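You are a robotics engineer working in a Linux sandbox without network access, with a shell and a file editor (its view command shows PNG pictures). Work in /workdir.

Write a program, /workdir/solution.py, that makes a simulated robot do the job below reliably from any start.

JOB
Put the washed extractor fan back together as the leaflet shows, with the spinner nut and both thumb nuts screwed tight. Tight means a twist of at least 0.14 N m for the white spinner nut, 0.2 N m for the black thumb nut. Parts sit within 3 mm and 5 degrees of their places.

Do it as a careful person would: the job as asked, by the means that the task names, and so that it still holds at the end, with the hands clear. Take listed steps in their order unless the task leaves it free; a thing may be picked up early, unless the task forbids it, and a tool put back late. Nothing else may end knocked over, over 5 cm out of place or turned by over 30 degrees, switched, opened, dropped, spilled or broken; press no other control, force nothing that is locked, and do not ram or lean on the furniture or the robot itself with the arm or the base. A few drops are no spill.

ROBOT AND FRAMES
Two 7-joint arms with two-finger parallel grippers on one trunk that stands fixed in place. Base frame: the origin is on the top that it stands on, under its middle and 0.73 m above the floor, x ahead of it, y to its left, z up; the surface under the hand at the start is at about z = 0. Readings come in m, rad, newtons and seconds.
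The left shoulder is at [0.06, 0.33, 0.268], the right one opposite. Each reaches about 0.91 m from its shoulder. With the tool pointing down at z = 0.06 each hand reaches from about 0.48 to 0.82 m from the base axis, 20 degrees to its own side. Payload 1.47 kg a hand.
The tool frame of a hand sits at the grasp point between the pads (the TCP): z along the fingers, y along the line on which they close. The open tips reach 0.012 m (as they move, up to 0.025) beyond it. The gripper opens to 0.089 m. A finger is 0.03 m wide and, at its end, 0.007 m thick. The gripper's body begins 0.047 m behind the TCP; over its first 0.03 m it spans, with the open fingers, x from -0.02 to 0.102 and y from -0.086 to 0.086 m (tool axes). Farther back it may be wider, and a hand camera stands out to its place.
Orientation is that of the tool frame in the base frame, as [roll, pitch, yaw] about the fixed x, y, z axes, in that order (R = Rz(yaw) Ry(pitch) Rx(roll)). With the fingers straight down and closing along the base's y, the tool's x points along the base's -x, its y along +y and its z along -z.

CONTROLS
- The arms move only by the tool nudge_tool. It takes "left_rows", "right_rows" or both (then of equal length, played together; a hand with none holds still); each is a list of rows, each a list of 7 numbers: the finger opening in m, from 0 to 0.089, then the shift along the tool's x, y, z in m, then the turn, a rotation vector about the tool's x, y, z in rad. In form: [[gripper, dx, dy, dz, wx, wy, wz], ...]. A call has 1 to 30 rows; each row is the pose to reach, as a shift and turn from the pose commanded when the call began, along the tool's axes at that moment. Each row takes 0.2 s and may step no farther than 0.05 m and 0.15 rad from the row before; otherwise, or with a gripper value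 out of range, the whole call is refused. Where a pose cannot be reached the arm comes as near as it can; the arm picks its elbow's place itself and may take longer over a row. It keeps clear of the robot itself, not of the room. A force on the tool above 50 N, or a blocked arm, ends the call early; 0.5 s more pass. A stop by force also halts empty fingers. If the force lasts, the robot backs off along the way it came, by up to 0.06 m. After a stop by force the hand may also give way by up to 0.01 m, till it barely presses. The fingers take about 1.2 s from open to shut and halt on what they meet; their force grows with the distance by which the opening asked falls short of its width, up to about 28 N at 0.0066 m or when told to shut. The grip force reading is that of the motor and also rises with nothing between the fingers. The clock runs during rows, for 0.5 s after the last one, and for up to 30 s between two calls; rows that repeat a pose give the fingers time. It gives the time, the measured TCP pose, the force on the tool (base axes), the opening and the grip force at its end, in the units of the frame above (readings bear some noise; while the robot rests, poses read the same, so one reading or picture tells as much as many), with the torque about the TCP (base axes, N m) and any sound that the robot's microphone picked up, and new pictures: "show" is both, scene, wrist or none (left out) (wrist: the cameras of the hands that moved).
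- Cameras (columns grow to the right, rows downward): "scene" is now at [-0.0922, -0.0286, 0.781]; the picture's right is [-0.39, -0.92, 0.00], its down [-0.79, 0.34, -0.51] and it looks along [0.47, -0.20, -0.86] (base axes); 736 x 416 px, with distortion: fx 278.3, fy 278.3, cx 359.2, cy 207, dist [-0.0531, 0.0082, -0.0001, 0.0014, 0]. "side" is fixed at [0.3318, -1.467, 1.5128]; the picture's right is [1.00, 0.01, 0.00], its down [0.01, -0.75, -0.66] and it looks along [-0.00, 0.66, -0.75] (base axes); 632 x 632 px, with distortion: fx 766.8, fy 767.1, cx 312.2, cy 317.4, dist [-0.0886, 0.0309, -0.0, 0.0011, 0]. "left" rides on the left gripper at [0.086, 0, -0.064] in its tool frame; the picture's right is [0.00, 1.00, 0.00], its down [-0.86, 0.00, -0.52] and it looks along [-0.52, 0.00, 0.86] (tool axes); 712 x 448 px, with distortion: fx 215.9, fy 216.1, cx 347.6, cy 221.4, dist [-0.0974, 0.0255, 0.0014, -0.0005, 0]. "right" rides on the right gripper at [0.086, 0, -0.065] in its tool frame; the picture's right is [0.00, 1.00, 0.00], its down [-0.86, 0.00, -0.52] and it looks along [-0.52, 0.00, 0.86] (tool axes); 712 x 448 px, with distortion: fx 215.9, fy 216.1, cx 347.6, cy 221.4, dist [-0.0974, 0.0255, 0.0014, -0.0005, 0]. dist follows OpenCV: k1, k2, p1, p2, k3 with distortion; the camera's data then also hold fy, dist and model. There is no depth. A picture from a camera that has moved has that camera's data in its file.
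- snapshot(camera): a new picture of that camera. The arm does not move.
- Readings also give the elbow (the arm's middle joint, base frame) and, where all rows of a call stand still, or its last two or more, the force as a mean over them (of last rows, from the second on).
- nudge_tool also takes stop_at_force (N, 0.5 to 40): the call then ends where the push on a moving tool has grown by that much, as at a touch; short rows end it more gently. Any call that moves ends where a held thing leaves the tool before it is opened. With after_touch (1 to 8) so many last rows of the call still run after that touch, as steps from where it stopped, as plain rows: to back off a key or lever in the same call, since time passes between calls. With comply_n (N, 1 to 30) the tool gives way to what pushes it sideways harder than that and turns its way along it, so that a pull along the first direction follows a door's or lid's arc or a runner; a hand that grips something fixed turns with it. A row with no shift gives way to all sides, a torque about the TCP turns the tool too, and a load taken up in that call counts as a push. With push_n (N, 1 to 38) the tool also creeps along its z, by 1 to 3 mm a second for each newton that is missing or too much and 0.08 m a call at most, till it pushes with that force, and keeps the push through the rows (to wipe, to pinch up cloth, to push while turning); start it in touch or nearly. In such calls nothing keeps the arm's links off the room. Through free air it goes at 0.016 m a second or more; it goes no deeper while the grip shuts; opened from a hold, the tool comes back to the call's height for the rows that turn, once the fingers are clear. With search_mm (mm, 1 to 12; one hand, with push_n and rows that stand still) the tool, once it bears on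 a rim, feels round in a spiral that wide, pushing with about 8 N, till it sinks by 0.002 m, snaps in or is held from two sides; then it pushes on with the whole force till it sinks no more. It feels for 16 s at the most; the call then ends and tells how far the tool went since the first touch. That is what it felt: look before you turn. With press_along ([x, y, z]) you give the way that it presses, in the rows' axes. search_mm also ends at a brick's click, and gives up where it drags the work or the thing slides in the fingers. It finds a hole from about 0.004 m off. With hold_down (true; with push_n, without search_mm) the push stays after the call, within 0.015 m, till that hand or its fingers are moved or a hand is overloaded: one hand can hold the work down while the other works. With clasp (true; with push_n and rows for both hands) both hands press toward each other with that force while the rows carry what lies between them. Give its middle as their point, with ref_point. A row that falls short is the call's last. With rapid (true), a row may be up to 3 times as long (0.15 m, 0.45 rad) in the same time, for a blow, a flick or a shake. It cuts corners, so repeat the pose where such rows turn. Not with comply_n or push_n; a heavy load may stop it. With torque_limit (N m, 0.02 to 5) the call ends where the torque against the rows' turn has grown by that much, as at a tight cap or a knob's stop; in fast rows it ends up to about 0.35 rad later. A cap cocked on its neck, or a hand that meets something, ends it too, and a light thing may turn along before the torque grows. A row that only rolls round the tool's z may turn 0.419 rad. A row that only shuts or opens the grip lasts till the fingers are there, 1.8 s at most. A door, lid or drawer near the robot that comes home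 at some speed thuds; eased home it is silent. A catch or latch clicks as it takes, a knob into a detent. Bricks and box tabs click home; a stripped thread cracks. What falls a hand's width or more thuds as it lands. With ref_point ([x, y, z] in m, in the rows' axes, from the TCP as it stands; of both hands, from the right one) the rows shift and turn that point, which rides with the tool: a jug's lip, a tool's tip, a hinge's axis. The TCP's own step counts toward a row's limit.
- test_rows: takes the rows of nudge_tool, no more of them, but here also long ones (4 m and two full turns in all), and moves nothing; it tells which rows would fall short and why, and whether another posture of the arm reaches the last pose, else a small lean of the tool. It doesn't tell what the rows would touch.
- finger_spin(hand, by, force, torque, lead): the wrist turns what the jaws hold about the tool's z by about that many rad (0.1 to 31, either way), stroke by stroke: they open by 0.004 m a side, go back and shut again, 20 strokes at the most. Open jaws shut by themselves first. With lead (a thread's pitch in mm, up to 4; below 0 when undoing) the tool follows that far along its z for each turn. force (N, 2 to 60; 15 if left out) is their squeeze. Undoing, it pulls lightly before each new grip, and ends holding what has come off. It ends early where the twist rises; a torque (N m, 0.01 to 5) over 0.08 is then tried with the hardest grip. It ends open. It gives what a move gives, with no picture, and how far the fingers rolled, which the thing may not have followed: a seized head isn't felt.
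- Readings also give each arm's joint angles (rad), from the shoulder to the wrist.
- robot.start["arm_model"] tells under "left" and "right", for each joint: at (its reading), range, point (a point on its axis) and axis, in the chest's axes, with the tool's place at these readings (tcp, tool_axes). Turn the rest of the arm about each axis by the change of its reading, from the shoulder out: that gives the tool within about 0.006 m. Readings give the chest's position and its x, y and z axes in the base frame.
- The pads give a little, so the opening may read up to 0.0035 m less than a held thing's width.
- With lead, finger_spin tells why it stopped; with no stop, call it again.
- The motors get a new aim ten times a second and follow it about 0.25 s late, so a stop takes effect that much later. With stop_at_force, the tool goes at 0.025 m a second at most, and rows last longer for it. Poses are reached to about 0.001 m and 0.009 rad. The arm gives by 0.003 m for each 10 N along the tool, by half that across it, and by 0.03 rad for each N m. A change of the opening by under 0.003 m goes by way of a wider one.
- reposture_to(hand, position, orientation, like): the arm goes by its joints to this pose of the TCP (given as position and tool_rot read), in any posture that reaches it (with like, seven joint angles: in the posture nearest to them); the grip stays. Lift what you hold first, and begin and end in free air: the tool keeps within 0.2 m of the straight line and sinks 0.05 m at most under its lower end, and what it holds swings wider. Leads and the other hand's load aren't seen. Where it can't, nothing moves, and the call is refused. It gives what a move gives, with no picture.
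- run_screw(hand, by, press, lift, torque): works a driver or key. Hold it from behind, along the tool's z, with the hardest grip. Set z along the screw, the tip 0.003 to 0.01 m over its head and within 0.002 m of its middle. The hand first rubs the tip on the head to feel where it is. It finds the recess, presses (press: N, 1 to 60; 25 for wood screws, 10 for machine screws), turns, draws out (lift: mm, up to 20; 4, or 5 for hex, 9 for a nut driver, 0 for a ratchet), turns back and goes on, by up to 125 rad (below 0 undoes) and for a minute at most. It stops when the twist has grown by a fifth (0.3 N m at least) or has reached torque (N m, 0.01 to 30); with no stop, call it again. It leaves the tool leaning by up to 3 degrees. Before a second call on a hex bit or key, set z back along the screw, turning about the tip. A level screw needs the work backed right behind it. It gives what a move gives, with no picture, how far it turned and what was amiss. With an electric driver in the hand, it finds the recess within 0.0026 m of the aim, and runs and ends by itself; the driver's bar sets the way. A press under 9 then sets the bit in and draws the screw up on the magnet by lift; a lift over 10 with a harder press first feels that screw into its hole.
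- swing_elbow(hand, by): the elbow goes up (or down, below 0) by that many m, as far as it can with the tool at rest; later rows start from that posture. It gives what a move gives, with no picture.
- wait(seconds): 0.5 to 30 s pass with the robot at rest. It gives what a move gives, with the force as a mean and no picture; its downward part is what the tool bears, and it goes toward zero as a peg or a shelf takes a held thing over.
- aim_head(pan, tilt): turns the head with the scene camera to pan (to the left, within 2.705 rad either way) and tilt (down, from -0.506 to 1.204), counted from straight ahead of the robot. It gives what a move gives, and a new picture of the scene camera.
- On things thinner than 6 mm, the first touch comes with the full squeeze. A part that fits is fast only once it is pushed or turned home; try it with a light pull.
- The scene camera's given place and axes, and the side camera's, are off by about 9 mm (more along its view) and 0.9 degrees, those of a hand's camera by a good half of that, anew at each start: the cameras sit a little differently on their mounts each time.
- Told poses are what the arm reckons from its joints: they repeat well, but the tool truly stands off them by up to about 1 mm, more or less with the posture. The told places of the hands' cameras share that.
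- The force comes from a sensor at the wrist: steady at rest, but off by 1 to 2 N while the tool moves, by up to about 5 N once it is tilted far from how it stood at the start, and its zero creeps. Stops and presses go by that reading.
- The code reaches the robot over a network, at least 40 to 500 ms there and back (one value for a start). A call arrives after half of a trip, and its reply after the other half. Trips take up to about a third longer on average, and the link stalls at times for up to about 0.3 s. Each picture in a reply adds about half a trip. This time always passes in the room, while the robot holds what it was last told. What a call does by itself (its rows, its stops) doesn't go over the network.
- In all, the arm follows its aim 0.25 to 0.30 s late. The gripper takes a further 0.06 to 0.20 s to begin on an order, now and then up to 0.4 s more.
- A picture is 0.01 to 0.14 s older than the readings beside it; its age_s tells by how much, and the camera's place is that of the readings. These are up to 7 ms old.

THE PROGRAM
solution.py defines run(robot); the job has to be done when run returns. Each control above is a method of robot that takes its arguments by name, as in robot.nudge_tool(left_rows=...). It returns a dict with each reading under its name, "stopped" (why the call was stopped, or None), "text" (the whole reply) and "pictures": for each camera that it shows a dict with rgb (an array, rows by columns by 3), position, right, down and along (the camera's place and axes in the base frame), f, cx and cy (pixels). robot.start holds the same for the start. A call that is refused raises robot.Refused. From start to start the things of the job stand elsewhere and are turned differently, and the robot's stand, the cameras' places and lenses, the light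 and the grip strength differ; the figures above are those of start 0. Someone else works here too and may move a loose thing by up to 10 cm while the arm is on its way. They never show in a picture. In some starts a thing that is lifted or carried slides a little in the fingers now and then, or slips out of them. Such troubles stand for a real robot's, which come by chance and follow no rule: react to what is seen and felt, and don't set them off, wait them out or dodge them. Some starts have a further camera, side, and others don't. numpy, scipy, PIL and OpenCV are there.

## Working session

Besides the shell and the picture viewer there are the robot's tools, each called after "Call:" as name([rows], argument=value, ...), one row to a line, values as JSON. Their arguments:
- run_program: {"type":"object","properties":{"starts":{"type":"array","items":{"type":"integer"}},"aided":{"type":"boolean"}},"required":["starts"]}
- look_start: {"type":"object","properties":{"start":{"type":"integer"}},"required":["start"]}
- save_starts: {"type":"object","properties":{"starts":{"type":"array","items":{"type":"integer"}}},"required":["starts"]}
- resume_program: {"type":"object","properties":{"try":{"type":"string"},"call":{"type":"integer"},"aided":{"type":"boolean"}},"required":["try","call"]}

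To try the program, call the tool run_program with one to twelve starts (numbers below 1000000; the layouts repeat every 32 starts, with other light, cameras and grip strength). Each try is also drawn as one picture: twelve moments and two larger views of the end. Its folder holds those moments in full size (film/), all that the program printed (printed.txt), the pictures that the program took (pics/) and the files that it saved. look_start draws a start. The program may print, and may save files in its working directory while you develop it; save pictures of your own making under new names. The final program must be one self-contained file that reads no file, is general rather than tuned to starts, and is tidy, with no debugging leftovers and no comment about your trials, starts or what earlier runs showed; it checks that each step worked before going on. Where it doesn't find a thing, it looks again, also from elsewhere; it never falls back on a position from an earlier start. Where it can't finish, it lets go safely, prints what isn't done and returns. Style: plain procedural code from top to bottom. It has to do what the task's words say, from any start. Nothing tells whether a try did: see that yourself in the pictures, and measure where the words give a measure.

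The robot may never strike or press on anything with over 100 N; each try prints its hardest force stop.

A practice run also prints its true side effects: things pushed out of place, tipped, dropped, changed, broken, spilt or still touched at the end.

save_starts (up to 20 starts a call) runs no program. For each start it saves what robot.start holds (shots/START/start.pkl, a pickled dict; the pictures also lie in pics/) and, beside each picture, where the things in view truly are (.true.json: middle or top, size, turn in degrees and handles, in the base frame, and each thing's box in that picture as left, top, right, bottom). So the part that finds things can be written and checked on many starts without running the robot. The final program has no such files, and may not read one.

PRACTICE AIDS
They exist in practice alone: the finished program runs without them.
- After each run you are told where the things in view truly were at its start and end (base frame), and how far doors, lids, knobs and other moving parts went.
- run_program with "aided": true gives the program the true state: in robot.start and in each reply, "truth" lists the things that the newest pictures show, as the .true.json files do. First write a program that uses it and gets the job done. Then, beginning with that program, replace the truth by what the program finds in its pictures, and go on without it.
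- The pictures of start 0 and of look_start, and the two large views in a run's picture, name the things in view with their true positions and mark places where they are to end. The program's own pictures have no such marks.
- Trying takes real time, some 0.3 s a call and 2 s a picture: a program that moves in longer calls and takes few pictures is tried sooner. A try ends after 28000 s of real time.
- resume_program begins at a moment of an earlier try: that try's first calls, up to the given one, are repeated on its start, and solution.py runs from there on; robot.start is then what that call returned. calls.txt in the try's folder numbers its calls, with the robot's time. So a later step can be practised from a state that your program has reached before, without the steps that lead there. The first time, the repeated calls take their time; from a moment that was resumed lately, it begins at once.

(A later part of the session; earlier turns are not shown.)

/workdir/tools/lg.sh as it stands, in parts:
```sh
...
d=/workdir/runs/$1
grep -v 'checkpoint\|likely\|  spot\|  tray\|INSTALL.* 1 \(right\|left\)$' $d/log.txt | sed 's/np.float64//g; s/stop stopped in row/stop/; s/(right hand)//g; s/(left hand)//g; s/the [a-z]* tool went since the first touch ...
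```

Call:
run_program(starts=[203,207,214,216,220,204,208,211,193,198,223,200], aided=true)

```text
start 203: the program ran to its end; ended at 398 s after 241 calls; force stops 1, the hardest at 50 N; side effects: none; picture: runs/040_start203/film.png
truly, at the start (base frame, m): extractor fan frame middle [0.307, -0.2, 0.057], turned -90.0 degrees; black shaft collar middle [0.473, -0.677, 0.006], turned -81.0 degrees; blue propeller middle [0.266, -0.415, 0.017], turned -90.0 degrees; orange oil trap middle [0.132, -0.598, 0.015], turned 67.0 degrees; white front panel middle [0.308, 0.054, 0.015], turned -90.0 degrees; cream louvre slat middle [0.202, -0.59, 0.014], turned -90.0 degrees; cream louvre slat middle [0.224, -0.59, 0.014], turned -90.0 degrees; cream louvre slat middle [0.246, -0.59, 0.014], turned -90.0 degrees; cream louvre slat middle [0.268, -0.59, 0.014], turned -90.0 degrees; cream louvre slat middle [0.29, -0.59, 0.014], turned -90.0 degrees; cream louvre slat middle [0.312, -0.59, 0.014], turned -90.0 degrees; cream louvre slat middle [0.334, -0.59, 0.014], turned -90.0 degrees; silver clamp bar middle [0.308, 0.259, 0.02], turned -90.0 degrees; silver clamp bar middle [0.308, 0.203, 0.02], turned -90.0 degrees; white spinner nut middle [0.138, -0.501, 0.01], turned 18.0 degrees; black thumb nut middle [0.511, -0.592, 0.008], turned -86.0 degrees
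truly, at the end (base frame, m): extractor fan frame middle [0.307, -0.2, 0.057], turned -90.0 degrees; black shaft collar middle [0.073, -0.56, 0.021], turned 90.0 degrees; blue propeller middle [0.266, -0.415, 0.017], turned -90.0 degrees; orange oil trap middle [0.067, -0.663, 0.015], turned -70.0 degrees; white front panel middle [0.308, 0.054, 0.015], turned -90.0 degrees; cream louvre slat middle [0.202, -0.59, 0.014], turned -90.0 degrees; cream louvre slat middle [0.224, -0.59, 0.014], turned -90.0 degrees; cream louvre slat middle [0.246, -0.59, 0.014], turned -90.0 degrees; cream louvre slat middle [0.268, -0.59, 0.014], turned -90.0 degrees; cream louvre slat middle [0.29, -0.59, 0.014], turned -90.0 degrees; cream louvre slat middle [0.312, -0.59, 0.014], turned -90.0 degrees; cream louvre slat middle [0.334, -0.59, 0.014], turned -90.0 degrees; silver clamp bar middle [0.308, 0.259, 0.02], turned -90.0 degrees; silver clamp bar middle [0.308, 0.203, 0.02], turned -90.0 degrees; white spinner nut middle [0.118, -0.546, 0.016], turned 103.0 degrees; black thumb nut middle [0.078, -0.561, 0.008], turned -134.0 degrees

start 207: the program ran to its end; ended at 311 s after 196 calls; force stops 0; side effects: none; picture: runs/040_start207/film.png
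truly, at the start (base frame, m): extractor fan frame middle [0.307, -0.2, 0.057], turned -90.0 degrees; black shaft collar middle [0.375, -0.558, 0.01], turned 109.0 degrees; blue propeller middle [0.266, -0.415, 0.017], turned -90.0 degrees; orange oil trap middle [0.525, -0.624, 0.015], turned 105.0 degrees; white front panel middle [0.308, 0.054, 0.015], turned -90.0 degrees; cream louvre slat middle [0.202, -0.59, 0.014], turned -90.0 degrees; cream louvre slat middle [0.224, -0.59, 0.014], turned -90.0 degrees; cream louvre slat middle [0.246, -0.59, 0.014], turned -90.0 degrees; cream louvre slat middle [0.268, -0.59, 0.014], turned -90.0 degrees; cream louvre slat middle [0.29, -0.59, 0.014], turned -90.0 degrees; cream louvre slat middle [0.312, -0.59, 0.014], turned -90.0 degrees; cream louvre slat middle [0.334, -0.59, 0.014], turned -90.0 degrees; silver clamp bar middle [0.308, 0.259, 0.02], turned -90.0 degrees; silver clamp bar middle [0.308, 0.203, 0.02], turned -90.0 degrees; white spinner nut middle [0.403, -0.425, 0.014], turned -90.0 degrees; black thumb nut middle [0.133, -0.633, 0.008], turned -86.0 degrees
truly, at the end (base frame, m): extractor fan frame middle [0.307, -0.2, 0.057], turned -90.0 degrees; black shaft collar middle [0.123, -0.549, 0.024], turned 54.0 degrees; blue propeller middle [0.266, -0.415, 0.017], turned -90.0 degrees; orange oil trap middle [0.004, -0.599, 0.014], turned 124.0 degrees; white front panel middle [0.308, 0.054, 0.015], turned -90.0 degrees; cream louvre slat middle [0.202, -0.59, 0.014], turned -90.0 degrees; cream louvre slat middle [0.224, -0.59, 0.014], turned -90.0 degrees; cream louvre slat middle [0.246, -0.59, 0.014], turned -90.0 degrees; cream louvre slat middle [0.268, -0.59, 0.014], turned -90.0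 degrees; cream louvre slat middle [0.29, -0.59, 0.014], turned -90.0 degrees; cream louvre slat middle [0.312, -0.59, 0.014], turned -90.0 degrees; cream louvre slat middle [0.334, -0.59, 0.014], turned -90.0 degrees; silver clamp bar middle [0.308, 0.259, 0.02], turned -90.0 degrees; silver clamp bar middle [0.308, 0.203, 0.02], turned -90.0 degrees; white spinner nut middle [0.134, -0.542, 0.01], turned -88.0 degrees; black thumb nut middle [0.076, -0.566, 0.008], turned 94.0 degrees

start 214: the program ran to its end; ended at 202 s after 102 calls; force stops 0; side effects: none; picture: runs/040_start214/film.png
truly, at the start (base frame, m): extractor fan frame middle [0.357, 0.05, 0.057], turned -90.0 degrees; black shaft collar middle [0.453, -0.12, 0.01], turned -90.0 degrees; blue propeller middle [0.316, -0.165, 0.017], turned -90.0 degrees; orange oil trap middle [0.555, -0.351, 0.015], turned 19.0 degrees; white front panel middle [0.356, 0.305, 0.015], turned -90.0 degrees; cream louvre slat middle [0.252, -0.34, 0.014], turned -90.0 degrees; cream louvre slat middle [0.274, -0.34, 0.014], turned -90.0 degrees; cream louvre slat middle [0.296, -0.34, 0.014], turned -90.0 degrees; cream louvre slat middle [0.318, -0.34, 0.014], turned -90.0 degrees; cream louvre slat middle [0.34, -0.34, 0.014], turned -90.0 degrees; cream louvre slat middle [0.362, -0.34, 0.014], turned -90.0 degrees; cream louvre slat middle [0.384, -0.34, 0.014], turned -90.0 degrees; silver clamp bar middle [0.358, 0.51, 0.02], turned -90.0 degrees; silver clamp bar middle [0.357, 0.454, 0.02], turned -90.0 degrees; white spinner nut middle [0.433, -0.18, 0.014], turned -149.0 degrees; black thumb nut middle [0.474, -0.352, 0.012], turned 122.0 degrees
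truly, at the end (base frame, m): extractor fan frame middle [0.357, 0.05, 0.057], turned -90.0 degrees; black shaft collar middle [0.468, -0.218, 0.01], turned -84.0 degrees; blue propeller middle [0.316, -0.165, 0.017], turned -90.0 degrees; orange oil trap middle [0.555, -0.351, 0.015], turned 19.0 degrees; white front panel middle [0.356, 0.305, 0.015], turned -90.0 degrees; cream louvre slat middle [0.252, -0.34, 0.014], turned -90.0 degrees; cream louvre slat middle [0.274, -0.34, 0.014], turned -90.0 degrees; cream louvre slat middle [0.296, -0.34, 0.014], turned -90.0 degrees; cream louvre slat middle [0.318, -0.34, 0.014], turned -90.0 degrees; cream louvre slat middle [0.34, -0.34, 0.014], turned -90.0 degrees; cream louvre slat middle [0.362, -0.34, 0.014], turned -90.0 degrees; cream louvre slat middle [0.384, -0.34, 0.014], turned -90.0 degrees; silver clamp bar middle [0.358, 0.51, 0.02], turned -90.0 degrees; silver clamp bar middle [0.357, 0.454, 0.02], turned -90.0 degrees; white spinner nut middle [0.11, 0.121, 0.01], turned 47.0 degrees; black thumb nut middle [0.474, -0.352, 0.012], turned 122.0 degrees

start 216: the program ran to its end; ended at 457 s after 229 calls; force stops 1, the hardest at 50 N; side effects: none; picture: runs/040_start216/film.png
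truly, at the start (base frame, m): extractor fan frame middle [0.307, -0.2, 0.057], turned -90.0 degrees; black shaft collar middle [0.375, -0.358, 0.01], turned 144.0 degrees; blue propeller middle [0.266, -0.415, 0.017], turned -90.0 degrees; orange oil trap middle [0.404, -0.606, 0.019], turned 81.0 degrees; white front panel middle [0.308, 0.054, 0.015], turned -90.0 degrees; cream louvre slat middle [0.202, -0.59, 0.014], turned -90.0 degrees; cream louvre slat middle [0.224, -0.59, 0.014], turned -90.0 degrees; cream louvre slat middle [0.246, -0.59, 0.014], turned -90.0 degrees; cream louvre slat middle [0.268, -0.59, 0.014], turned -90.0 degrees; cream louvre slat middle [0.29, -0.59, 0.014], turned -90.0 degrees; cream louvre slat middle [0.312, -0.59, 0.014], turned -90.0 degrees; cream louvre slat middle [0.334, -0.59, 0.014], turned -90.0 degrees; silver clamp bar middle [0.308, 0.259, 0.02], turned -90.0 degrees; silver clamp bar middle [0.308, 0.203, 0.02], turned -90.0 degrees; white spinner nut middle [0.403, -0.425, 0.014], turned -90.0 degrees; black thumb nut middle [0.51, -0.499, 0.008], turned 153.0 degrees
truly, at the end (base frame, m): extractor fan frame middle [0.307, -0.2, 0.057], turned -90.0 degrees; black shaft collar middle [0.057, -0.564, 0.031], turned -2.0 degrees; blue propeller middle [0.266, -0.415, 0.017], turned -90.0 degrees; orange oil trap middle [0.069, -0.666, 0.015], turned -67.0 degrees; white front panel middle [0.308, 0.054, 0.015], turned -90.0 degrees; cream louvre slat middle [0.202, -0.59, 0.014], turned -90.0 degrees; cream louvre slat middle [0.224, -0.59, 0.014], turned -90.0 degrees; cream louvre slat middle [0.246, -0.59, 0.014], turned -90.0 degrees; cream louvre slat middle [0.268, -0.59, 0.014], turned -90.0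 degrees; cream louvre slat middle [0.29, -0.59, 0.014], turned -90.0 degrees; cream louvre slat middle [0.312, -0.59, 0.014], turned -90.0 degrees; cream louvre slat middle [0.334, -0.59, 0.014], turned -90.0 degrees; silver clamp bar middle [0.308, 0.259, 0.02], turned -90.0 degrees; silver clamp bar middle [0.308, 0.203, 0.02], turned -90.0 degrees; white spinner nut middle [0.07, -0.565, 0.01], turned -51.0 degrees; black thumb nut middle [0.118, -0.618, 0.008], turned 94.0 degrees

start 220: the program ran to its end; ended at 543 s after 260 calls; force stops 0; side effects: none; picture: runs/040_start220/film.png
truly, at the start (base frame, m): extractor fan frame middle [0.357, -0.2, 0.057], turned -90.0 degrees; black shaft collar middle [0.415, -0.641, 0.01], turned -35.0 degrees; blue propeller middle [0.316, -0.415, 0.017], turned -90.0 degrees; orange oil trap middle [0.462, -0.554, 0.019], turned -76.0 degrees; white front panel middle [0.358, 0.054, 0.015], turned -90.0 degrees; cream louvre slat middle [0.252, -0.59, 0.014], turned -90.0 degrees; cream louvre slat middle [0.274, -0.59, 0.014], turned -90.0 degrees; cream louvre slat middle [0.296, -0.59, 0.014], turned -90.0 degrees; cream louvre slat middle [0.318, -0.59, 0.014], turned -90.0 degrees; cream louvre slat middle [0.34, -0.59, 0.014], turned -90.0 degrees; cream louvre slat middle [0.362, -0.59, 0.014], turned -90.0 degrees; cream louvre slat middle [0.384, -0.59, 0.014], turned -90.0 degrees; silver clamp bar middle [0.358, 0.259, 0.02], turned -90.0 degrees; silver clamp bar middle [0.358, 0.203, 0.02], turned -90.0 degrees; white spinner nut middle [0.453, -0.425, 0.014], turned -90.0 degrees; black thumb nut middle [0.567, -0.565, 0.008], turned -24.0 degrees
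truly, at the end (base frame, m): extractor fan frame middle [0.357, -0.2, 0.057], turned -90.0 degrees; black shaft collar middle [0.196, -0.556, 0.011], turned 165.0 degrees; blue propeller middle [0.316, -0.415, 0.017], turned -90.0 degrees; orange oil trap middle [0.149, -0.539, 0.026], turned 137.0 degrees; white front panel middle [0.358, 0.054, 0.015], turned -90.0 degrees; cream louvre slat middle [0.252, -0.59, 0.014], turned -90.0 degrees; cream louvre slat middle [0.274, -0.59, 0.014], turned -90.0 degrees; cream louvre slat middle [0.296, -0.59, 0.014], turned -90.0 degrees; cream louvre slat middle [0.318, -0.59, 0.014], turned -90.0 degrees; cream louvre slat middle [0.34, -0.59, 0.014], turned -90.0 degrees; cream louvre slat middle [0.362, -0.59, 0.014], turned -90.0 degrees; cream louvre slat middle [0.384, -0.59, 0.014], turned -90.0 degrees; silver clamp bar middle [0.358, 0.259, 0.02], turned -90.0 degrees; silver clamp bar middle [0.358, 0.203, 0.02], turned -90.0 degrees; white spinner nut middle [0.178, -0.527, 0.01], turned 107.0 degrees; black thumb nut middle [0.152, -0.559, 0.011], turned -23.0 degrees

start 204: the program ran to its end; ended at 1095 s after 770 calls; force stops 0; side effects: none; picture: runs/040_start204/film.png
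truly, at the start (base frame, m): extractor fan frame middle [0.307, -0.2, 0.057], turned -90.0 degrees; black shaft collar middle [0.114, -0.248, 0.006], turned -130.0 degrees; blue propeller middle [0.266, -0.415, 0.017], turned -90.0 degrees; orange oil trap middle [0.065, -0.527, 0.015], turned 75.0 degrees; white front panel middle [0.308, 0.054, 0.015], turned -90.0 degrees; cream louvre slat middle [0.202, -0.59, 0.014], turned -90.0 degrees; cream louvre slat middle [0.224, -0.59, 0.014], turned -90.0 degrees; cream louvre slat middle [0.246, -0.59, 0.014], turned -90.0 degrees; cream louvre slat middle [0.268, -0.59, 0.014], turned -90.0 degrees; cream louvre slat middle [0.29, -0.59, 0.014], turned -90.0 degrees; cream louvre slat middle [0.312, -0.59, 0.014], turned -90.0 degrees; cream louvre slat middle [0.334, -0.59, 0.014], turned -90.0 degrees; silver clamp bar middle [0.308, 0.259, 0.02], turned -90.0 degrees; silver clamp bar middle [0.308, 0.203, 0.02], turned -90.0 degrees; white spinner nut middle [0.407, -0.614, 0.014], turned -59.0 degrees; black thumb nut middle [0.367, -0.492, 0.012], turned 16.0 degrees
truly, at the end (base frame, m): extractor fan frame middle [0.308, -0.2, 0.057], turned -90.0 degrees; black shaft collar middle [0.114, -0.248, 0.006], turned -130.0 degrees; blue propeller middle [0.267, -0.417, 0.017], turned -90.0 degrees; orange oil trap middle [0.065, -0.527, 0.015], turned 75.0 degrees; white front panel middle [0.33, -0.199, 0.095], turned -90.0 degrees; cream louvre slat middle [0.396, -0.198, 0.099], turned -90.0 degrees; cream louvre slat middle [0.352, -0.198, 0.099], turned -90.0 degrees; cream louvre slat middle [0.25, -0.599, 0.012], turned -86.0 degrees; cream louvre slat middle [0.33, -0.198, 0.099], turned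 -90.0 degrees; cream louvre slat middle [0.27, -0.587, 0.012], turned -86.0 degrees; cream louvre slat middle [0.374, -0.198, 0.099], turned -90.0 degrees; cream louvre slat middle [0.308, -0.199, 0.099], turned -90.0 degrees; silver clamp bar middle [0.308, 0.259, 0.02], turned -90.0 degrees; silver clamp bar middle [0.308, 0.203, 0.02], turned -90.0 degrees; white spinner nut middle [0.41, -0.615, 0.014], turned -58.0 degrees; black thumb nut middle [0.369, -0.493, 0.012], turned 17.0 degrees
the fingers did not get down beside the slat; trying again
the fingers did not get down beside the slat; trying again
the fingers did not get down beside the slat; trying again
the fingers did not get down beside the slat; trying again
the fingers did not get down beside the slat; trying again
the fingers did not get down beside the slat; trying again
the fingers did not get down beside the slat; trying again
the fingers did not get down beside the slat; trying again
the fingers did not get down beside the slat; trying again
the fingers did not get down beside the slat; trying again
SKIPPED the slat is not in place
the fingers did not get down beside the slat; trying again
the fingers did not get down beside the slat; trying again
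the fingers did not get down beside the slat; trying again
the fingers did not get down beside the slat; trying again
the fingers did not get down beside the slat; trying again
the fingers did not get down beside the slat; trying again
the fingers did not get down beside the slat; trying again
the fingers did not get down beside the slat; trying again
the fingers did not get down beside the slat; trying again
the fingers did not get down beside the slat; trying again
SKIPPED the slat is not in place

start 208: the program ran to its end; ended at 621 s after 357 calls; force stops 0; side effects: none; picture: runs/040_start208/film.png
truly, at the start (base frame, m): extractor fan frame middle [0.357, -0.2, 0.057], turned -90.0 degrees; black shaft collar middle [0.557, -0.496, 0.006], turned 168.0 degrees; blue propeller middle [0.315, -0.416, 0.017], turned -90.0 degrees; orange oil trap middle [0.465, -0.636, 0.019], turned -67.0 degrees; white front panel middle [0.358, 0.054, 0.015], turned -90.0 degrees; cream louvre slat middle [0.252, -0.591, 0.014], turned -90.0 degrees; cream louvre slat middle [0.274, -0.591, 0.014], turned -90.0 degrees; cream louvre slat middle [0.296, -0.591, 0.014], turned -90.0 degrees; cream louvre slat middle [0.318, -0.591, 0.014], turned -90.0 degrees; cream louvre slat middle [0.34, -0.591, 0.014], turned -90.0 degrees; cream louvre slat middle [0.362, -0.591, 0.014], turned -90.0 degrees; cream louvre slat middle [0.384, -0.591, 0.014], turned -90.0 degrees; silver clamp bar middle [0.358, 0.259, 0.02], turned -90.0 degrees; silver clamp bar middle [0.358, 0.203, 0.02], turned -90.0 degrees; white spinner nut middle [0.431, -0.36, 0.014], turned 7.0 degrees; black thumb nut middle [0.55, -0.585, 0.008], turned 161.0 degrees
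truly, at the end (base frame, m): extractor fan frame middle [0.358, -0.2, 0.057], turned -90.0 degrees; black shaft collar middle [0.557, -0.496, 0.006], turned 168.0 degrees; blue propeller middle [0.316, -0.417, 0.017], turned -90.0 degrees; orange oil trap middle [0.465, -0.636, 0.019], turned -67.0 degrees; white front panel middle [0.38, -0.199, 0.095], turned -90.0 degrees; cream louvre slat middle [0.446, -0.199, 0.099], turned -90.0 degrees; cream louvre slat middle [0.314, -0.198, 0.099], turned 90.0 degrees; cream louvre slat middle [0.403, -0.198, 0.099], turned -90.0 degrees; cream louvre slat middle [0.425, -0.198, 0.099], turned -90.0 degrees; cream louvre slat middle [0.337, -0.197, 0.099], turned -90.0 degrees; cream louvre slat middle [0.381, -0.198, 0.099], turned -90.0 degrees; cream louvre slat middle [0.358, -0.198, 0.099], turned -90.0 degrees; silver clamp bar middle [0.358, 0.259, 0.02], turned -90.0 degrees; silver clamp bar middle [0.358, 0.203, 0.02], turned -90.0 degrees; white spinner nut middle [0.431, -0.361, 0.014], turned 7.0 degrees; black thumb nut middle [0.55, -0.585, 0.008], turned 161.0 degrees
the slat does not go into its place; trying again

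start 211: the program ran to its end; ended at 603 s after 324 calls; force stops 0; side effects: none; picture: runs/040_start211/film.png
truly, at the start (base frame, m): extractor fan frame middle [0.307, 0.1, 0.057], turned -90.0 degrees; black shaft collar middle [0.398, -0.049, 0.01], turned 53.0 degrees; blue propeller middle [0.266, -0.115, 0.017], turned -90.0 degrees; orange oil trap middle [0.391, -0.284, 0.019], turned 131.0 degrees; white front panel middle [0.308, 0.354, 0.015], turned -90.0 degrees; cream louvre slat middle [0.202, -0.29, 0.014], turned -90.0 degrees; cream louvre slat middle [0.224, -0.29, 0.014], turned -90.0 degrees; cream louvre slat middle [0.246, -0.29, 0.014], turned -90.0 degrees; cream louvre slat middle [0.268, -0.29, 0.014], turned -90.0 degrees; cream louvre slat middle [0.29, -0.29, 0.014], turned -90.0 degrees; cream louvre slat middle [0.312, -0.29, 0.014], turned -90.0 degrees; cream louvre slat middle [0.334, -0.29, 0.014], turned -90.0 degrees; silver clamp bar middle [0.308, 0.559, 0.02], turned -90.0 degrees; silver clamp bar middle [0.308, 0.503, 0.02], turned -90.0 degrees; white spinner nut middle [0.52, -0.334, 0.01], turned -63.0 degrees; black thumb nut middle [0.084, -0.222, 0.008], turned -121.0 degrees
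truly, at the end (base frame, m): extractor fan frame middle [0.308, 0.1, 0.057], turned -90.0 degrees; black shaft collar middle [0.401, -0.047, 0.01], turned 54.0 degrees; blue propeller middle [0.27, -0.116, 0.017], turned -89.0 degrees; orange oil trap middle [0.399, -0.282, 0.019], turned 132.0 degrees; white front panel middle [0.33, 0.1, 0.095], turned -90.0 degrees; cream louvre slat middle [0.307, 0.105, 0.058], turned -90.0 degrees; cream louvre slat middle [0.286, 0.1, 0.099], turned -90.0 degrees; cream louvre slat middle [0.396, 0.1, 0.099], turned -90.0 degrees; cream louvre slat middle [0.374, 0.099, 0.099], turned -90.0 degrees; cream louvre slat middle [0.351, 0.1, 0.099], turned -90.0 degrees; cream louvre slat middle [0.264, 0.1, 0.099], turned -90.0 degrees; cream louvre slat middle [0.329, 0.099, 0.099], turned -90.0 degrees; silver clamp bar middle [0.308, 0.559, 0.02], turned -90.0 degrees; silver clamp bar middle [0.308, 0.503, 0.02], turned -90.0 degrees; white spinner nut middle [0.52, -0.334, 0.01], turned -63.0 degrees; black thumb nut middle [0.084, -0.222, 0.008], turned -121.0 degrees

start 193: the program ran to its end; ended at 678 s after 522 calls; force stops 0; side effects: none; picture: runs/040_start193/film.png
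truly, at the start (base frame, m): extractor fan frame middle [0.357, 0.05, 0.057], turned -90.0 degrees; black shaft collar middle [0.191, -0.243, 0.006], turned -161.0 degrees; blue propeller middle [0.316, -0.165, 0.017], turned -90.0 degrees; orange oil trap middle [0.44, -0.394, 0.019], turned 16.0 degrees; white front panel middle [0.358, 0.304, 0.015], turned -90.0 degrees; cream louvre slat middle [0.252, -0.34, 0.014], turned -90.0 degrees; cream louvre slat middle [0.274, -0.34, 0.014], turned -90.0 degrees; cream louvre slat middle [0.296, -0.34, 0.014], turned -90.0 degrees; cream louvre slat middle [0.318, -0.34, 0.014], turned -90.0 degrees; cream louvre slat middle [0.34, -0.34, 0.014], turned -90.0 degrees; cream louvre slat middle [0.362, -0.34, 0.014], turned -90.0 degrees; cream louvre slat middle [0.384, -0.34, 0.014], turned -90.0 degrees; silver clamp bar middle [0.358, 0.509, 0.02], turned -90.0 degrees; silver clamp bar middle [0.358, 0.453, 0.02], turned -90.0 degrees; white spinner nut middle [0.182, -0.045, 0.01], turned 73.0 degrees; black thumb nut middle [0.563, -0.32, 0.008], turned -122.0 degrees
truly, at the end (base frame, m): extractor fan frame middle [0.358, 0.05, 0.057], turned -90.0 degrees; black shaft collar middle [0.191, -0.243, 0.006], turned -161.0 degrees; blue propeller middle [0.315, -0.165, 0.017], turned -90.0 degrees; orange oil trap middle [0.439, -0.394, 0.019], turned 16.0 degrees; white front panel middle [0.378, 0.05, 0.095], turned -90.0 degrees; cream louvre slat middle [0.379, 0.051, 0.099], turned -90.0 degrees; cream louvre slat middle [0.444, 0.049, 0.099], turned -90.0 degrees; cream louvre slat middle [0.4, 0.05, 0.099], turned -90.0 degrees; cream louvre slat middle [0.423, 0.05, 0.099], turned -90.0 degrees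; cream louvre slat middle [0.312, 0.052, 0.099], turned 90.0 degrees; cream louvre slat middle [0.334, 0.052, 0.099], turned -90.0 degrees; cream louvre slat middle [0.327, 0.052, 0.008], turned -106.0 degrees; silver clamp bar middle [0.358, 0.509, 0.02], turned -90.0 degrees; silver clamp bar middle [0.358, 0.453, 0.02], turned -90.0 degrees; white spinner nut middle [0.182, -0.045, 0.01], turned 73.0 degrees; black thumb nut middle [0.563, -0.32, 0.008], turned -122.0 degrees
the panel slipped out of the fingers; trying again
the fingers did not get down beside the slat; trying again
the fingers did not get down beside the slat; trying again
the fingers did not get down beside the slat; trying again
the slat slipped out of the fingers; trying again
the fingers did not get down beside the slat; trying again
the slat does not go into its place; trying again
the fingers did not get down beside the slat; trying again
the fingers did not close on the slat; trying again
the fingers did not get down beside the slat; trying again
the fingers did not close on the slat; trying again
the slat does not go into its place; trying again

start 198: the program ran to its end; ended at 686 s after 403 calls; force stops 0; side effects: none; picture: runs/040_start198/film.png
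truly, at the start (base frame, m): extractor fan frame middle [0.307, -0.2, 0.057], turned -90.0 degrees; black shaft collar middle [0.386, -0.48, 0.01], turned -167.0 degrees; blue propeller middle [0.266, -0.415, 0.017], turned -90.0 degrees; orange oil trap middle [0.526, -0.562, 0.015], turned 101.0 degrees; white front panel middle [0.303, 0.059, 0.015], turned -91.0 degrees; cream louvre slat middle [0.202, -0.59, 0.014], turned -90.0 degrees; cream louvre slat middle [0.224, -0.59, 0.014], turned -90.0 degrees; cream louvre slat middle [0.246, -0.59, 0.014], turned -90.0 degrees; cream louvre slat middle [0.268, -0.59, 0.014], turned -90.0 degrees; cream louvre slat middle [0.29, -0.59, 0.014], turned -90.0 degrees; cream louvre slat middle [0.312, -0.59, 0.014], turned -90.0 degrees; cream louvre slat middle [0.334, -0.59, 0.014], turned -90.0 degrees; silver clamp bar middle [0.307, 0.264, 0.02], turned -91.0 degrees; silver clamp bar middle [0.306, 0.208, 0.02], turned -91.0 degrees; white spinner nut middle [0.133, -0.523, 0.01], turned -15.0 degrees; black thumb nut middle [0.118, -0.224, 0.008], turned -134.0 degrees
truly, at the end (base frame, m): extractor fan frame middle [0.307, -0.2, 0.057], turned -90.0 degrees; black shaft collar middle [0.385, -0.48, 0.01], turned -167.0 degrees; blue propeller middle [0.265, -0.415, 0.017], turned -90.0 degrees; orange oil trap middle [0.526, -0.562, 0.015], turned 101.0 degrees; white front panel middle [0.329, -0.199, 0.095], turned -90.0 degrees; cream louvre slat middle [0.283, -0.201, 0.008], turned -73.0 degrees; cream louvre slat middle [0.262, -0.2, 0.099], turned -90.0 degrees; cream louvre slat middle [0.373, -0.2, 0.099], turned -90.0 degrees; cream louvre slat middle [0.395, -0.2, 0.099], turned -90.0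 degrees; cream louvre slat middle [0.329, -0.2, 0.099], turned -90.0 degrees; cream louvre slat middle [0.351, -0.2, 0.099], turned -90.0 degrees; cream louvre slat middle [0.307, -0.2, 0.099], turned -90.0 degrees; silver clamp bar middle [0.307, 0.264, 0.02], turned -91.0 degrees; silver clamp bar middle [0.306, 0.208, 0.02], turned -91.0 degrees; white spinner nut middle [0.133, -0.523, 0.01], turned -15.0 degrees; black thumb nut middle [0.118, -0.224, 0.008], turned -134.0 degrees
the slat does not go into its place; trying again
the slat does not go into its place; trying again
the slat does not go into its place; trying again
the fingers did not get down beside the slat; trying again
the right hand was stopped on its way (out of reach); trying again
the slat does not go into its place; trying again
the fingers did not close on the slat; trying again

start 223: the program ran to its end; ended at 910 s after 570 calls; force stops 0; side effects: none; picture: runs/040_start223/film.png
truly, at the start (base frame, m): extractor fan frame middle [0.307, 0.0, 0.057], turned -90.0 degrees; black shaft collar middle [0.118, -0.001, 0.006], turned -29.0 degrees; blue propeller middle [0.253, -0.205, 0.017], turned -169.0 degrees; orange oil trap middle [0.377, -0.419, 0.019], turned 92.0 degrees; white front panel middle [0.308, 0.254, 0.015], turned -90.0 degrees; cream louvre slat middle [0.202, -0.39, 0.014], turned -90.0 degrees; cream louvre slat middle [0.224, -0.39, 0.014], turned -90.0 degrees; cream louvre slat middle [0.246, -0.39, 0.014], turned -90.0 degrees; cream louvre slat middle [0.268, -0.39, 0.014], turned -90.0 degrees; cream louvre slat middle [0.29, -0.39, 0.014], turned -90.0 degrees; cream louvre slat middle [0.312, -0.39, 0.014], turned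 -90.0 degrees; cream louvre slat middle [0.334, -0.39, 0.014], turned -90.0 degrees; silver clamp bar middle [0.308, 0.459, 0.02], turned -90.0 degrees; silver clamp bar middle [0.308, 0.403, 0.02], turned -90.0 degrees; white spinner nut middle [0.508, -0.315, 0.01], turned 113.0 degrees; black thumb nut middle [0.479, -0.418, 0.008], turned 30.0 degrees
truly, at the end (base frame, m): extractor fan frame middle [0.308, 0.0, 0.057], turned -90.0 degrees; black shaft collar middle [0.118, -0.001, 0.006], turned -29.0 degrees; blue propeller middle [0.271, -0.206, 0.017], turned -169.0 degrees; orange oil trap middle [0.399, -0.418, 0.019], turned 91.0 degrees; white front panel middle [0.328, 0.001, 0.095], turned -90.0 degrees; cream louvre slat middle [0.372, 0.001, 0.099], turned -90.0 degrees; cream louvre slat middle [0.394, 0.002, 0.099], turned -90.0 degrees; cream louvre slat middle [0.262, 0.001, 0.099], turned -90.0 degrees; cream louvre slat middle [0.284, 0.002, 0.099], turned -90.0 degrees; cream louvre slat middle [0.298, 0.011, 0.06], turned 83.0 degrees; cream louvre slat middle [0.35, 0.001, 0.099], turned -90.0 degrees; cream louvre slat middle [0.328, 0.001, 0.099], turned -90.0 degrees; silver clamp bar middle [0.308, 0.459, 0.02], turned -90.0 degrees; silver clamp bar middle [0.308, 0.403, 0.02], turned -90.0 degrees; white spinner nut middle [0.508, -0.315, 0.01], turned 113.0 degrees; black thumb nut middle [0.483, -0.418, 0.008], turned 24.0 degrees
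the slat does not go into its place; trying again
the slat does not go into its place; trying again
the slat does not go into its place; trying again
the slat does not go into its place; trying again
the slat does not go into its place; trying again
the fingers did not get down beside the slat; trying again
the slat does not go into its place; trying again
the slat does not go into its place; trying again
the fingers did not get down beside the slat; trying again
the fingers did not get down beside the slat; trying again
the slat does not go into its place; trying again
the fingers did not get down beside the slat; trying again
the fingers did not close on the slat; trying again
the slat is no longer where it was; trying again
the fingers did not get down beside the slat; trying again
the slat does not go into its place; trying again
the fingers did not close on the slat; trying again

start 200: the program ran to its end; ended at 621 s after 329 calls; force stops 0; side effects: none; picture: runs/040_start200/film.png
truly, at the start (base frame, m): extractor fan frame middle [0.357, 0.05, 0.057], turned -90.0 degrees; black shaft collar middle [0.417, -0.4, 0.01], turned -14.0 degrees; blue propeller middle [0.316, -0.165, 0.017], turned -90.0 degrees; orange oil trap middle [0.562, -0.367, 0.015], turned -91.0 degrees; white front panel middle [0.358, 0.304, 0.015], turned -90.0 degrees; cream louvre slat middle [0.252, -0.34, 0.014], turned -90.0 degrees; cream louvre slat middle [0.274, -0.34, 0.014], turned -90.0 degrees; cream louvre slat middle [0.296, -0.34, 0.014], turned -90.0 degrees; cream louvre slat middle [0.318, -0.34, 0.014], turned -90.0 degrees; cream louvre slat middle [0.34, -0.34, 0.014], turned -90.0 degrees; cream louvre slat middle [0.362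, -0.34, 0.014], turned -90.0 degrees; cream louvre slat middle [0.384, -0.34, 0.014], turned -90.0 degrees; silver clamp bar middle [0.358, 0.509, 0.02], turned -90.0 degrees; silver clamp bar middle [0.358, 0.453, 0.02], turned -90.0 degrees; white spinner nut middle [0.18, -0.237, 0.01], turned 5.0 degrees; black thumb nut middle [0.463, -0.334, 0.012], turned -34.0 degrees
truly, at the end (base frame, m): extractor fan frame middle [0.357, 0.05, 0.057], turned -90.0 degrees; black shaft collar middle [0.422, -0.399, 0.01], turned -13.0 degrees; blue propeller middle [0.318, -0.165, 0.017], turned -89.0 degrees; orange oil trap middle [0.562, -0.367, 0.015], turned -91.0 degrees; white front panel middle [0.378, 0.05, 0.095], turned -90.0 degrees; cream louvre slat middle [0.444, 0.049, 0.099], turned -90.0 degrees; cream louvre slat middle [0.312, 0.05, 0.099], turned 90.0 degrees; cream louvre slat middle [0.422, 0.051, 0.099], turned -90.0 degrees; cream louvre slat middle [0.4, 0.051, 0.099], turned -90.0 degrees; cream louvre slat middle [0.378, 0.051, 0.099], turned -90.0 degrees; cream louvre slat middle [0.334, 0.05, 0.099], turned -90.0 degrees; cream louvre slat middle [0.356, 0.051, 0.099], turned -90.0 degrees; silver clamp bar middle [0.358, 0.509, 0.02], turned -90.0 degrees; silver clamp bar middle [0.358, 0.453, 0.02], turned -90.0 degrees; white spinner nut middle [0.18, -0.237, 0.01], turned 5.0 degrees; black thumb nut middle [0.467, -0.333, 0.012], turned -33.0 degrees
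the slat has turned over in the fingers; trying again
the right hand was stopped on its way (out of reach); trying again
```

```bash
cd /workdir; for s in 204 211; do echo == $s; grep -E 'PLANNED|FORCED|hover|fault|TROUBLE|shut|passed|passing|set down|gauged|check|SKIPPED|lowered|pushed|searched' runs/040_start$s/log.txt | sed 's/np.float64//g; s/ M\[[^]]*\]//' | cut -c1-165 | awk '/FORCED/{f=1} f' | grep -n '' | awk -F: -v s=$s '(s==204 && $1<=62) || (s==211)' | cut -d: -f2- ; done
```

```text
== 204
[262 c137 v39] FORCED DROP  [([248, -595], [10, 16], 7.0, 94)]
[272 c143 v41]   hover [ 225.1 -589.     3.9  -89.8] 0.91 truth [([224, -590], [4, 23], 0.0, 0)]
[280 c148 v41]   shut [ 224.5 -589.4   31.9  -89.9] F[ 0.7 -0.5 -0.1] gap 4.0 grip 20.3 stop None
[292 c155 v42]   lowered 8.1 [ 351.7 -196.6  125.   -89.9] F[ 0.3 -0.4  0.4] gap 4.0 grip 19.7 stop stopped in row 4 (right hand): the force on the tool changed
[294 c156 v42]   pushed 0.0 [ 351.5 -197.3  116.9  -90. ] F[-0.7 -1.   3.8] gap 4.0 grip 20.2 stop None
[298 c159 v43]   check [0.1 0.3] [((0.2), (0.84)), ((0.2), (0.84)), ((17.3), (0.34))] truth [([352, -198], [89, 108], 0.0, 0)]
[300 c161 v44]   check [ 0.  -0.2] [((-0.1), (0.77)), ((-0.1), (0.77)), ((14.8), (0.29))] truth [([352, -198], [89, 108], 0.0, 0)]
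[311 c167 v46]   hover [ 268.7 -588.8    4.2  -89.6] 0.91 truth [([268, -590], [4, 23], 0.0, 0)]
[319 c172 v46]   shut [ 269.  -589.2   31.9  -89.5] F[-0.5  0.   0.1] gap 4.0 grip 19.9 stop None
[332 c180 v47]   lowered 0.2 [ 330.4 -197.4  117.1  -90. ] F[-0.3 -0.1  0.7] gap 4.0 grip 19.9 stop stopped in row 4 (right hand): the force on the tool changed
[335 c183 v48]   check [0.6 0.7] [((0.7), (0.86)), ((0.6), (0.86)), ((11.9), (0.21))] truth [([330, -198], [89, 108], 0.0, 0)]
[337 c185 v49]   check [-0.5 -0.7] [((-0.6), (0.84)), ((-0.6), (0.84)), ((15.1), (0.18))] truth [([330, -198], [89, 108], 0.0, 0)]
[337 c185 v49] PLANNED ('drop', 'slat', (-0.00615872988602484, 0.006340949979274887), 0.0736158720087759, 0.0, -0.0013168731762228149, (-0.36243984851563826))
[348 c191 v51]   hover [ 291.7 -589.     4.5  -89.6] 0.93 truth [([291, -590], [4, 23], 0.0, 0)]
[356 c196 v51]   shut [ 291.9 -589.2   31.3  -89.7] F[ 0.  -0.3 -0.2] gap 4.0 grip 19.5 stop None
[367 c204 v52] FORCED DROP  [([268, -584], [4, 20], 4.0, 114)]
[377 c210 v54]   hover [ 336.1 -589.     4.2  -89.6] 0.93 truth [([335, -590], [4, 23], 0.0, 0)]
[385 c215 v54]   shut [ 336.1 -588.6   32.   -89.9] F[-0.1 -0.1  0.1] gap 4.0 grip 19.6 stop None
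[395 c221 v55]   lowered 6.8 [ 308.  -197.7  123.8  -89.7] F[ 0.5 -0.2 -0.2] gap 4.0 grip 19.9 stop stopped in row 4 (right hand): the force on the tool changed
[398 c222 v55]   pushed 0.2 [ 308.3 -197.5  117.2  -89.8] F[-1.4 -0.6  4. ] gap 4.0 grip 19.5 stop None
[401 c225 v56]   check [1.  0.9] [((0.9), (0.82)), ((0.9), (0.82)), ((12.0), (0.45))] truth [([308, -199], [89, 108], 0.0, 0)]
[404 c227 v57]   check [-0.5 -0.6] [((-0.6), (0.86)), ((-0.6), (0.86)), ((14.7), (0.16))] truth [([308, -199], [89, 108], 0.0, 0)]
[428 c237 v61]   hover [ 267.4 -583.     8.5  -86. ] 0.77 truth [([268, -584], [4, 20], 4.0, 114)]
[432 c239 v61]   fault did not get down beside [ 270.3 -628.6   39.8  -86. ] F[ 0.2 -0.2  0.9] gap 28.4 grip 0.4 stop stopped in row 7 (right hand): the force on the
[436 c241 v61] TROUBLE the fingers did not get down beside the slat [ 271.2 -627.7  175.   -85.9] F[-0.1  0.  -0.5] gap 28.4 grip 0.1 stop None
[460 c252 v65]   hover [ 267.6 -582.6    7.6  -86.1] 0.67 truth [([268, -584], [4, 20], 4.0, 114)]
[464 c254 v65]   fault did not get down beside [ 264.7 -538.8   39.9  -86. ] F[ 0.1 -0.1  1.5] gap 28.0 grip 0.2 stop stopped in row 7 (right hand): the force on the
[467 c256 v65] TROUBLE the fingers did not get down beside the slat [ 265.1 -538.3  175.4  -86. ] F[ 0.6 -0.3  0.3] gap 28.0 grip 0.1 stop None
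[494 c275 v69]   hover [ 267.6 -583.     8.1  -85.8] 0.75 truth [([268, -584], [4, 20], 4.0, 114)]
[498 c277 v69]   fault did not get down beside [ 270.5 -624.7   43.7  -86. ] F[-1.5 -0.4  2.7] gap 28.4 grip 0.0 stop stopped in row 7 (right hand): the force on the
[501 c279 v69] TROUBLE the fingers did not get down beside the slat [ 269.6 -624.6  174.7  -86.1] F[-0.7 -0.7  0.5] gap 28.0 grip 0.0 stop None
[527 c302 v73]   hover [ 267.9 -584.2    3.9  -85.9] 0.7 truth [([268, -585], [4, 20], 4.0, 114)]
[530 c304 v73]   fault did not get down beside [ 271.3 -633.1   43.7  -85.9] F[1.  0.3 0.7] gap 28.4 grip 0.0 stop stopped in row 7 (right hand): the force on the to
[534 c306 v73] TROUBLE the fingers did not get down beside the slat [ 270.9 -632.6  174.8  -85.9] F[ 0.9  0.7 -0.1] gap 28.4 grip 0.0 stop None
[559 c329 v77]   hover [ 267.8 -582.9    5.7  -86.1] 0.73 truth [([268, -585], [4, 20], 4.0, 114)]
[563 c331 v77]   fault did not get down beside [ 264.3 -536.    42.4  -86. ] F[-0.3 -1.   1.3] gap 28.0 grip 0.1 stop stopped in row 7 (right hand): the force on the
[566 c333 v77] TROUBLE the fingers did not get down beside the slat [ 265.3 -535.4  175.5  -85.9] F[-0.5 -0.9  0.8] gap 28.4 grip 0.1 stop None
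[592 c358 v81]   hover [ 268.8 -584.6    7.9  -86. ] 0.88 truth [([270, -586], [4, 20], 4.0, 114)]
[596 c360 v81]   fault did not get down beside [ 266.2 -543.4   42.9  -86. ] F[0.7 0.6 0.5] gap 28.4 grip 0.4 stop stopped in row 7 (right hand): the force on the to
[599 c362 v81] TROUBLE the fingers did not get down beside the slat [ 266.2 -543.4  175.   -85.9] F[ 0.6  0.4 -0.7] gap 28.4 grip 0.0 stop None
[625 c387 v85]   hover [ 268.7 -585.     7.4  -85.8] 0.68 truth [([270, -586], [4, 20], 4.0, 114)]
[629 c389 v85]   fault did not get down beside [ 273.7 -645.4   39.8  -85.6] F[ 0.  -0.8  1. ] gap 28.0 grip 0.1 stop stopped in row 7 (right hand): the force on the
[632 c391 v85] TROUBLE the fingers did not get down beside the slat [ 273.2 -644.5  174.5  -85.8] F[ 0.5 -0.1  0.1] gap 28.0 grip 0.1 stop None
[658 c416 v89]   hover [ 269.2 -585.4    3.7  -85.9] 0.77 truth [([270, -586], [4, 20], 4.0, 114)]
[662 c418 v89]   fault did not get down beside [ 273.7 -649.1   43.7  -86. ] F[0.6 0.3 0.5] gap 27.6 grip 0.4 stop stopped in row 7 (right hand): the force on the to
[665 c420 v89] TROUBLE the fingers did not get down beside the slat [ 273.9 -648.6  174.4  -86. ] F[ 0.6  0.  -0.5] gap 27.6 grip 0.1 stop None
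[691 c445 v93]   hover [ 268.9 -584.2    6.2  -86. ] 0.66 truth [([270, -586], [4, 20], 4.0, 114)]
[695 c447 v93]   fault did not get down beside [ 265.9 -537.7   41.   -85.5] F[-0.5  0.1  1.4] gap 28.4 grip 0.2 stop stopped in row 7 (right hand): the force on the
[698 c449 v93] TROUBLE the fingers did not get down beside the slat [ 265.2 -538.2  175.   -85.5] F[-0.1 -0.5  0.5] gap 28.4 grip 0.0 stop None
[724 c475 v97]   hover [ 268.6 -584.6    7.9  -86. ] 0.73 truth [([270, -586], [4, 20], 4.0, 114)]
[728 c477 v97]   fault did not get down beside [ 272.8 -641.3   43.7  -85.9] F[-0.2 -1.   1.3] gap 28.0 grip 0.0 stop stopped in row 7 (right hand): the force on the
[731 c479 v97] TROUBLE the fingers did not get down beside the slat [ 272.5 -640.9  175.   -85.9] F[-0.6 -0.2  0.1] gap 28.0 grip 0.1 stop None
[731 c479 v97] SKIPPED the slat is not in place
[731 c479 v97] PLANNED ('drop', 'slat', (-0.006290379615620161, -0.003872720659824156), 0.053760321828489624, 0.0, 0.10652336323476845, (0.47825501026169787))
[757 c505 v101]   hover [ 268.9 -584.6    7.8  -86. ] 0.83 truth [([270, -586], [4, 20], 4.0, 114)]
[761 c507 v101]   fault did not get down beside [ 266.2 -542.5   41.9  -86. ] F[0.7 0.7 0.9] gap 28.0 grip 0.1 stop stopped in row 7 (right hand): the force on the t
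[764 c509 v101] TROUBLE the fingers did not get down beside the slat [ 265.3 -542.1  175.5  -85.9] F[ 0.8  0.2 -0.3] gap 27.6 grip 0.0 stop None
[791 c535 v105]   hover [ 268.8 -585.1    8.3  -85.7] 0.86 truth [([270, -586], [4, 20], 4.0, 114)]
[795 c537 v105]   fault did not get down beside [ 272.4 -626.8   43.7  -85.6] F[-0.4  0.2  2.2] gap 28.4 grip 0.4 stop stopped in row 7 (right hand): the force on th
[798 c539 v105] TROUBLE the fingers did not get down beside the slat [ 272.4 -626.1  174.9  -85.6] F[-0.2 -0.2  0. ] gap 28.4 grip 0.0 stop None
[825 c565 v109]   hover [ 268.9 -583.9    5.9  -85.9] 0.82 truth [([270, -586], [4, 20], 4.0, 114)]
[829 c567 v109]   fault did not get down beside [ 265.3 -535.9   42.6  -85.6] F[-0.3 -0.5  0.2] gap 27.6 grip 0.1 stop stopped in row 7 (right hand): the force on th
== 211
[277 c135 v39] FORCED DROP  [([323, -293], [11, 15], 2.0, 90)]
[286 c141 v41]   hover [ 291.7 -289.6    0.9  -89.4] 0.94 truth [([292, -290], [4, 23], 0.0, 0)]
[294 c146 v41]   shut [ 291.9 -289.5   31.2  -89.5] F[-0.2  0.   0.2] gap 4.0 grip 24.1 stop None
[305 c152 v42]   lowered -0.2 [348.8  99.8 116.  -89.5] F[ 0.3 -0.1  0.9] gap 4.0 grip 24.0 stop stopped in row 4 (right hand): the force on the tool changed
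[308 c155 v43]   check [ 0.2 -1.1] [((-0.5), (1.0)), ((9.4), (0.33)), ((15.9), (0.49))] truth [([350, 99], [89, 108], 0.0, 0)]
[310 c157 v44]   check [-0.6  0.8] [((0.1), (1.0)), ((0.1), (1.0)), ((13.6), (0.18))] truth [([350, 99], [89, 108], 0.0, 0)]
[320 c163 v46]   hover [ 340.2 -291.     9.6  -89.3] 0.88 truth [([338, -290], [4, 23], 0.0, 16)]
[328 c168 v46]   shut [ 339.7 -291.1   38.2  -89.2] F[-1.  0.  0.] gap 4.0 grip 23.9 stop None
[340 c175 v47]   lowered 7.5 [328.4  96.7 130.7 -89.7] F[-0.1 -0.2 -0.4] gap 4.0 grip 23.3 stop stopped in row 4 (right hand): the force on the tool changed
[342 c176 v47]   pushed -0.2 [327.9  97.3 123.  -89.7] F[-0.2 -0.2  4. ] gap 4.0 grip 23.7 stop None
[346 c179 v48]   check [-0.5  0. ] [((-0.3), (0.92)), ((4.3), (0.18)), ((10.1), (0.34))] truth [([329, 99], [89, 108], 0.0, 0)]
[348 c181 v49]   check [-0.1 -0.5] [((-0.3), (0.92)), ((-0.3), (0.92)), ((14.7), (0.27))] truth [([329, 99], [89, 108], 0.0, 0)]
[360 c187 v51]   hover [ 207.8 -291.6    3.6  -89. ] 0.94 truth [([208, -291], [4, 23], 1.0, 0)]
[368 c192 v51]   shut [ 208.2 -287.2   34.1  -89.1] F[ 0.2  0.5 -0.2] gap 4.0 grip 23.9 stop None
[381 c200 v52]   lowered 7.9 [305.5 115.5 127.  -89.6] F[ 0.4  0.5 -0.6] gap 4.0 grip 23.7 stop stopped in row 4 (right hand): the force on the tool changed
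[383 c201 v52]   pushed 4.3 [305.9 115.6 123.5 -89.6] F[ 0.2 -0.5  2.8] gap 4.0 grip 23.9 stop None
[385 c202 v52]   pushed 2.6 [305.7 115.5 121.8 -89.7] F[ 0.8 -0.2  2.6] gap 4.0 grip 23.6 stop None
[388 c203 v52]   pushed 0.7 [305.7 115.4 119.9 -89.7] F[0.8 1.3 2.5] gap 4.0 grip 23.1 stop None
[391 c206 v53]   check [5.  4.5] [((3.9), (0.1)), ((4.7), (0.12)), ((14.8), (0.25))] truth [([330, 99], [89, 108], 0.0, 0)]
[394 c208 v54]   check [ 0.6 -2.2] [((-0.8), (0.12)), ((6.2), (0.12)), ((15.8), (0.15))] truth [([330, 99], [89, 108], 0.0, 0)]
[394 c208 v54] PLANNED ('drop', 'slat', (0.0006191973772734869, -0.0030133533148188722), 0.07623573782251174, 0.0, -0.046034928354705004, (0.33095629271184823))
[404 c214 v56]   hover [ 230.4 -291.     3.1  -88.9] 0.94 truth [([230, -291], [4, 23], 1.0, 0)]
[413 c219 v56]   shut [ 230.6 -286.5   34.5  -88.8] F[ 0.3  0.7 -0.3] gap 4.0 grip 24.2 stop None
[425 c227 v57] FORCED DROP  [([240, -297], [4, 30], -5.0, 2)]
[434 c233 v59]   hover [ 240.3 -295.8    5.2  -94.9] 0.93 truth [([240, -297], [4, 30], -5.0, 2)]
[442 c238 v59]   shut [ 240.7 -292.4   33.8  -95.1] F[-0.6  0.8  0.2] gap 4.0 grip 24.0 stop None
[453 c244 v60]   lowered 1.0 [284.6 116.2 119.8 -89.4] F[ 0.1  0.7 -0.1] gap 4.0 grip 24.2 stop stopped in row 4 (right hand): the force on the tool changed
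[456 c247 v61]   check [1.2 7.3] [((4.2), (0.78)), ((4.2), (0.78)), ((15.4), (0.11))] truth [([286, 111], [89, 117], 1.0, 3)]
[459 c249 v62]   check [-2.  10.1] [((4.1), (0.76)), ((4.1), (0.76)), ((16.8), (0.11))] truth [([286, 111], [89, 117], 1.0, 3)]
[469 c255 v62]   shut [285.3 100.2 121.  -89.6] F[0.1 0.4 0.5] gap 4.0 grip 24.0 stop None
[478 c262 v63]   lowered 3.4 [285.4  88.9 120.3 -89.6] F[0.  0.2 0.1] gap 4.0 grip 24.0 stop stopped in row 4 (right hand): the force on the tool changed
[480 c263 v63]   pushed 1.3 [285.4  89.5 118.3 -89.8] F[-0.5 -0.3  4.6] gap 4.0 grip 24.2 stop None
[484 c266 v64]   check [1.7 1.4] [((1.5), (0.96)), ((1.5), (0.96)), ((17.5), (0.23))] truth [([286, 100], [89, 108], 0.0, 0)]
[487 c268 v65]   check [-1.5 -1.2] [((-1.3), (0.85)), ((12.1), (0.1)), ((16.7), (0.14))] truth [([286, 100], [89, 108], 0.0, 0)]
[487 c268 v65] PLANNED ('drop', 'slat', (-0.0014449183613525068, 0.0018119236132465178), 0.06711258794332652, 0.0, 0.0481175961471858, (0.3325694262335651))
[510 c278 v69]   hover [ 324.7 -293.    10.6  -89.3] 0.93 truth [([324, -293], [11, 15], 0.0, 90)]
[516 c281 v69]   shut [ 323.8 -248.2   32.1  -89.4] F[0.1 0.3 0.4] gap 18.9 grip 25.7 stop None
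[527 c289 v70] FORCED DROP  [([331, -294], [11, 15], 0.0, 90)]
[547 c299 v74]   hover [ 331.6 -293.5   11.   -89.6] 0.64 truth [([331, -294], [11, 15], 0.0, 90)]
[553 c302 v74]   shut [ 331.  -248.4   32.9  -89.5] F[0.1 0.4 0.4] gap 19.2 grip 25.9 stop None
[567 c308 v75]   passing [330.7 -55.7 236.5  -0.1] F[ 0.8  0.2 -0.5] gap 27.5 grip 0.1 stop None [ 285.4 -125.2  195.7   -0.3] F[-0.3 -0.5  0.9] M[-0.06 -0.02 -0.05]
[573 c310 v75]   shut [330.3 -98.8 194.1  -0.2] F[ 0.6 -0.6  0.1] gap 4.0 grip 23.9 stop None
[576 c312 v75]   passed True [330.4 -98.3 193.6  -0.2] F[ 0.9  0.1 -0.4] gap 4.0 grip 24.0 stop None [ 285.  -182.2  252.    -0.3] F[-0.3 -0.3  1. ] M[-0.08 -0.03 -0
[588 c317 v76]   lowered 0.2 [264.3 101.2 116.3 -89.6] F[ 0.3 -0.2  0.3] gap 4.0 grip 23.8 stop stopped in row 4 (left hand): the force on the tool changed 
[591 c320 v77]   check [ 1.3 -0.3] [((0.5), (0.96)), ((0.5), (0.96)), ((13.6), (0.27))] truth [([264, 100], [89, 108], 0.0, 0)]
[594 c322 v78]   check [-1.1 -0. ] [((-0.6), (0.84)), ((-0.5), (0.82)), ((10.0), (0.12))] truth [([264, 100], [89, 108], 0.0, 0)]
```

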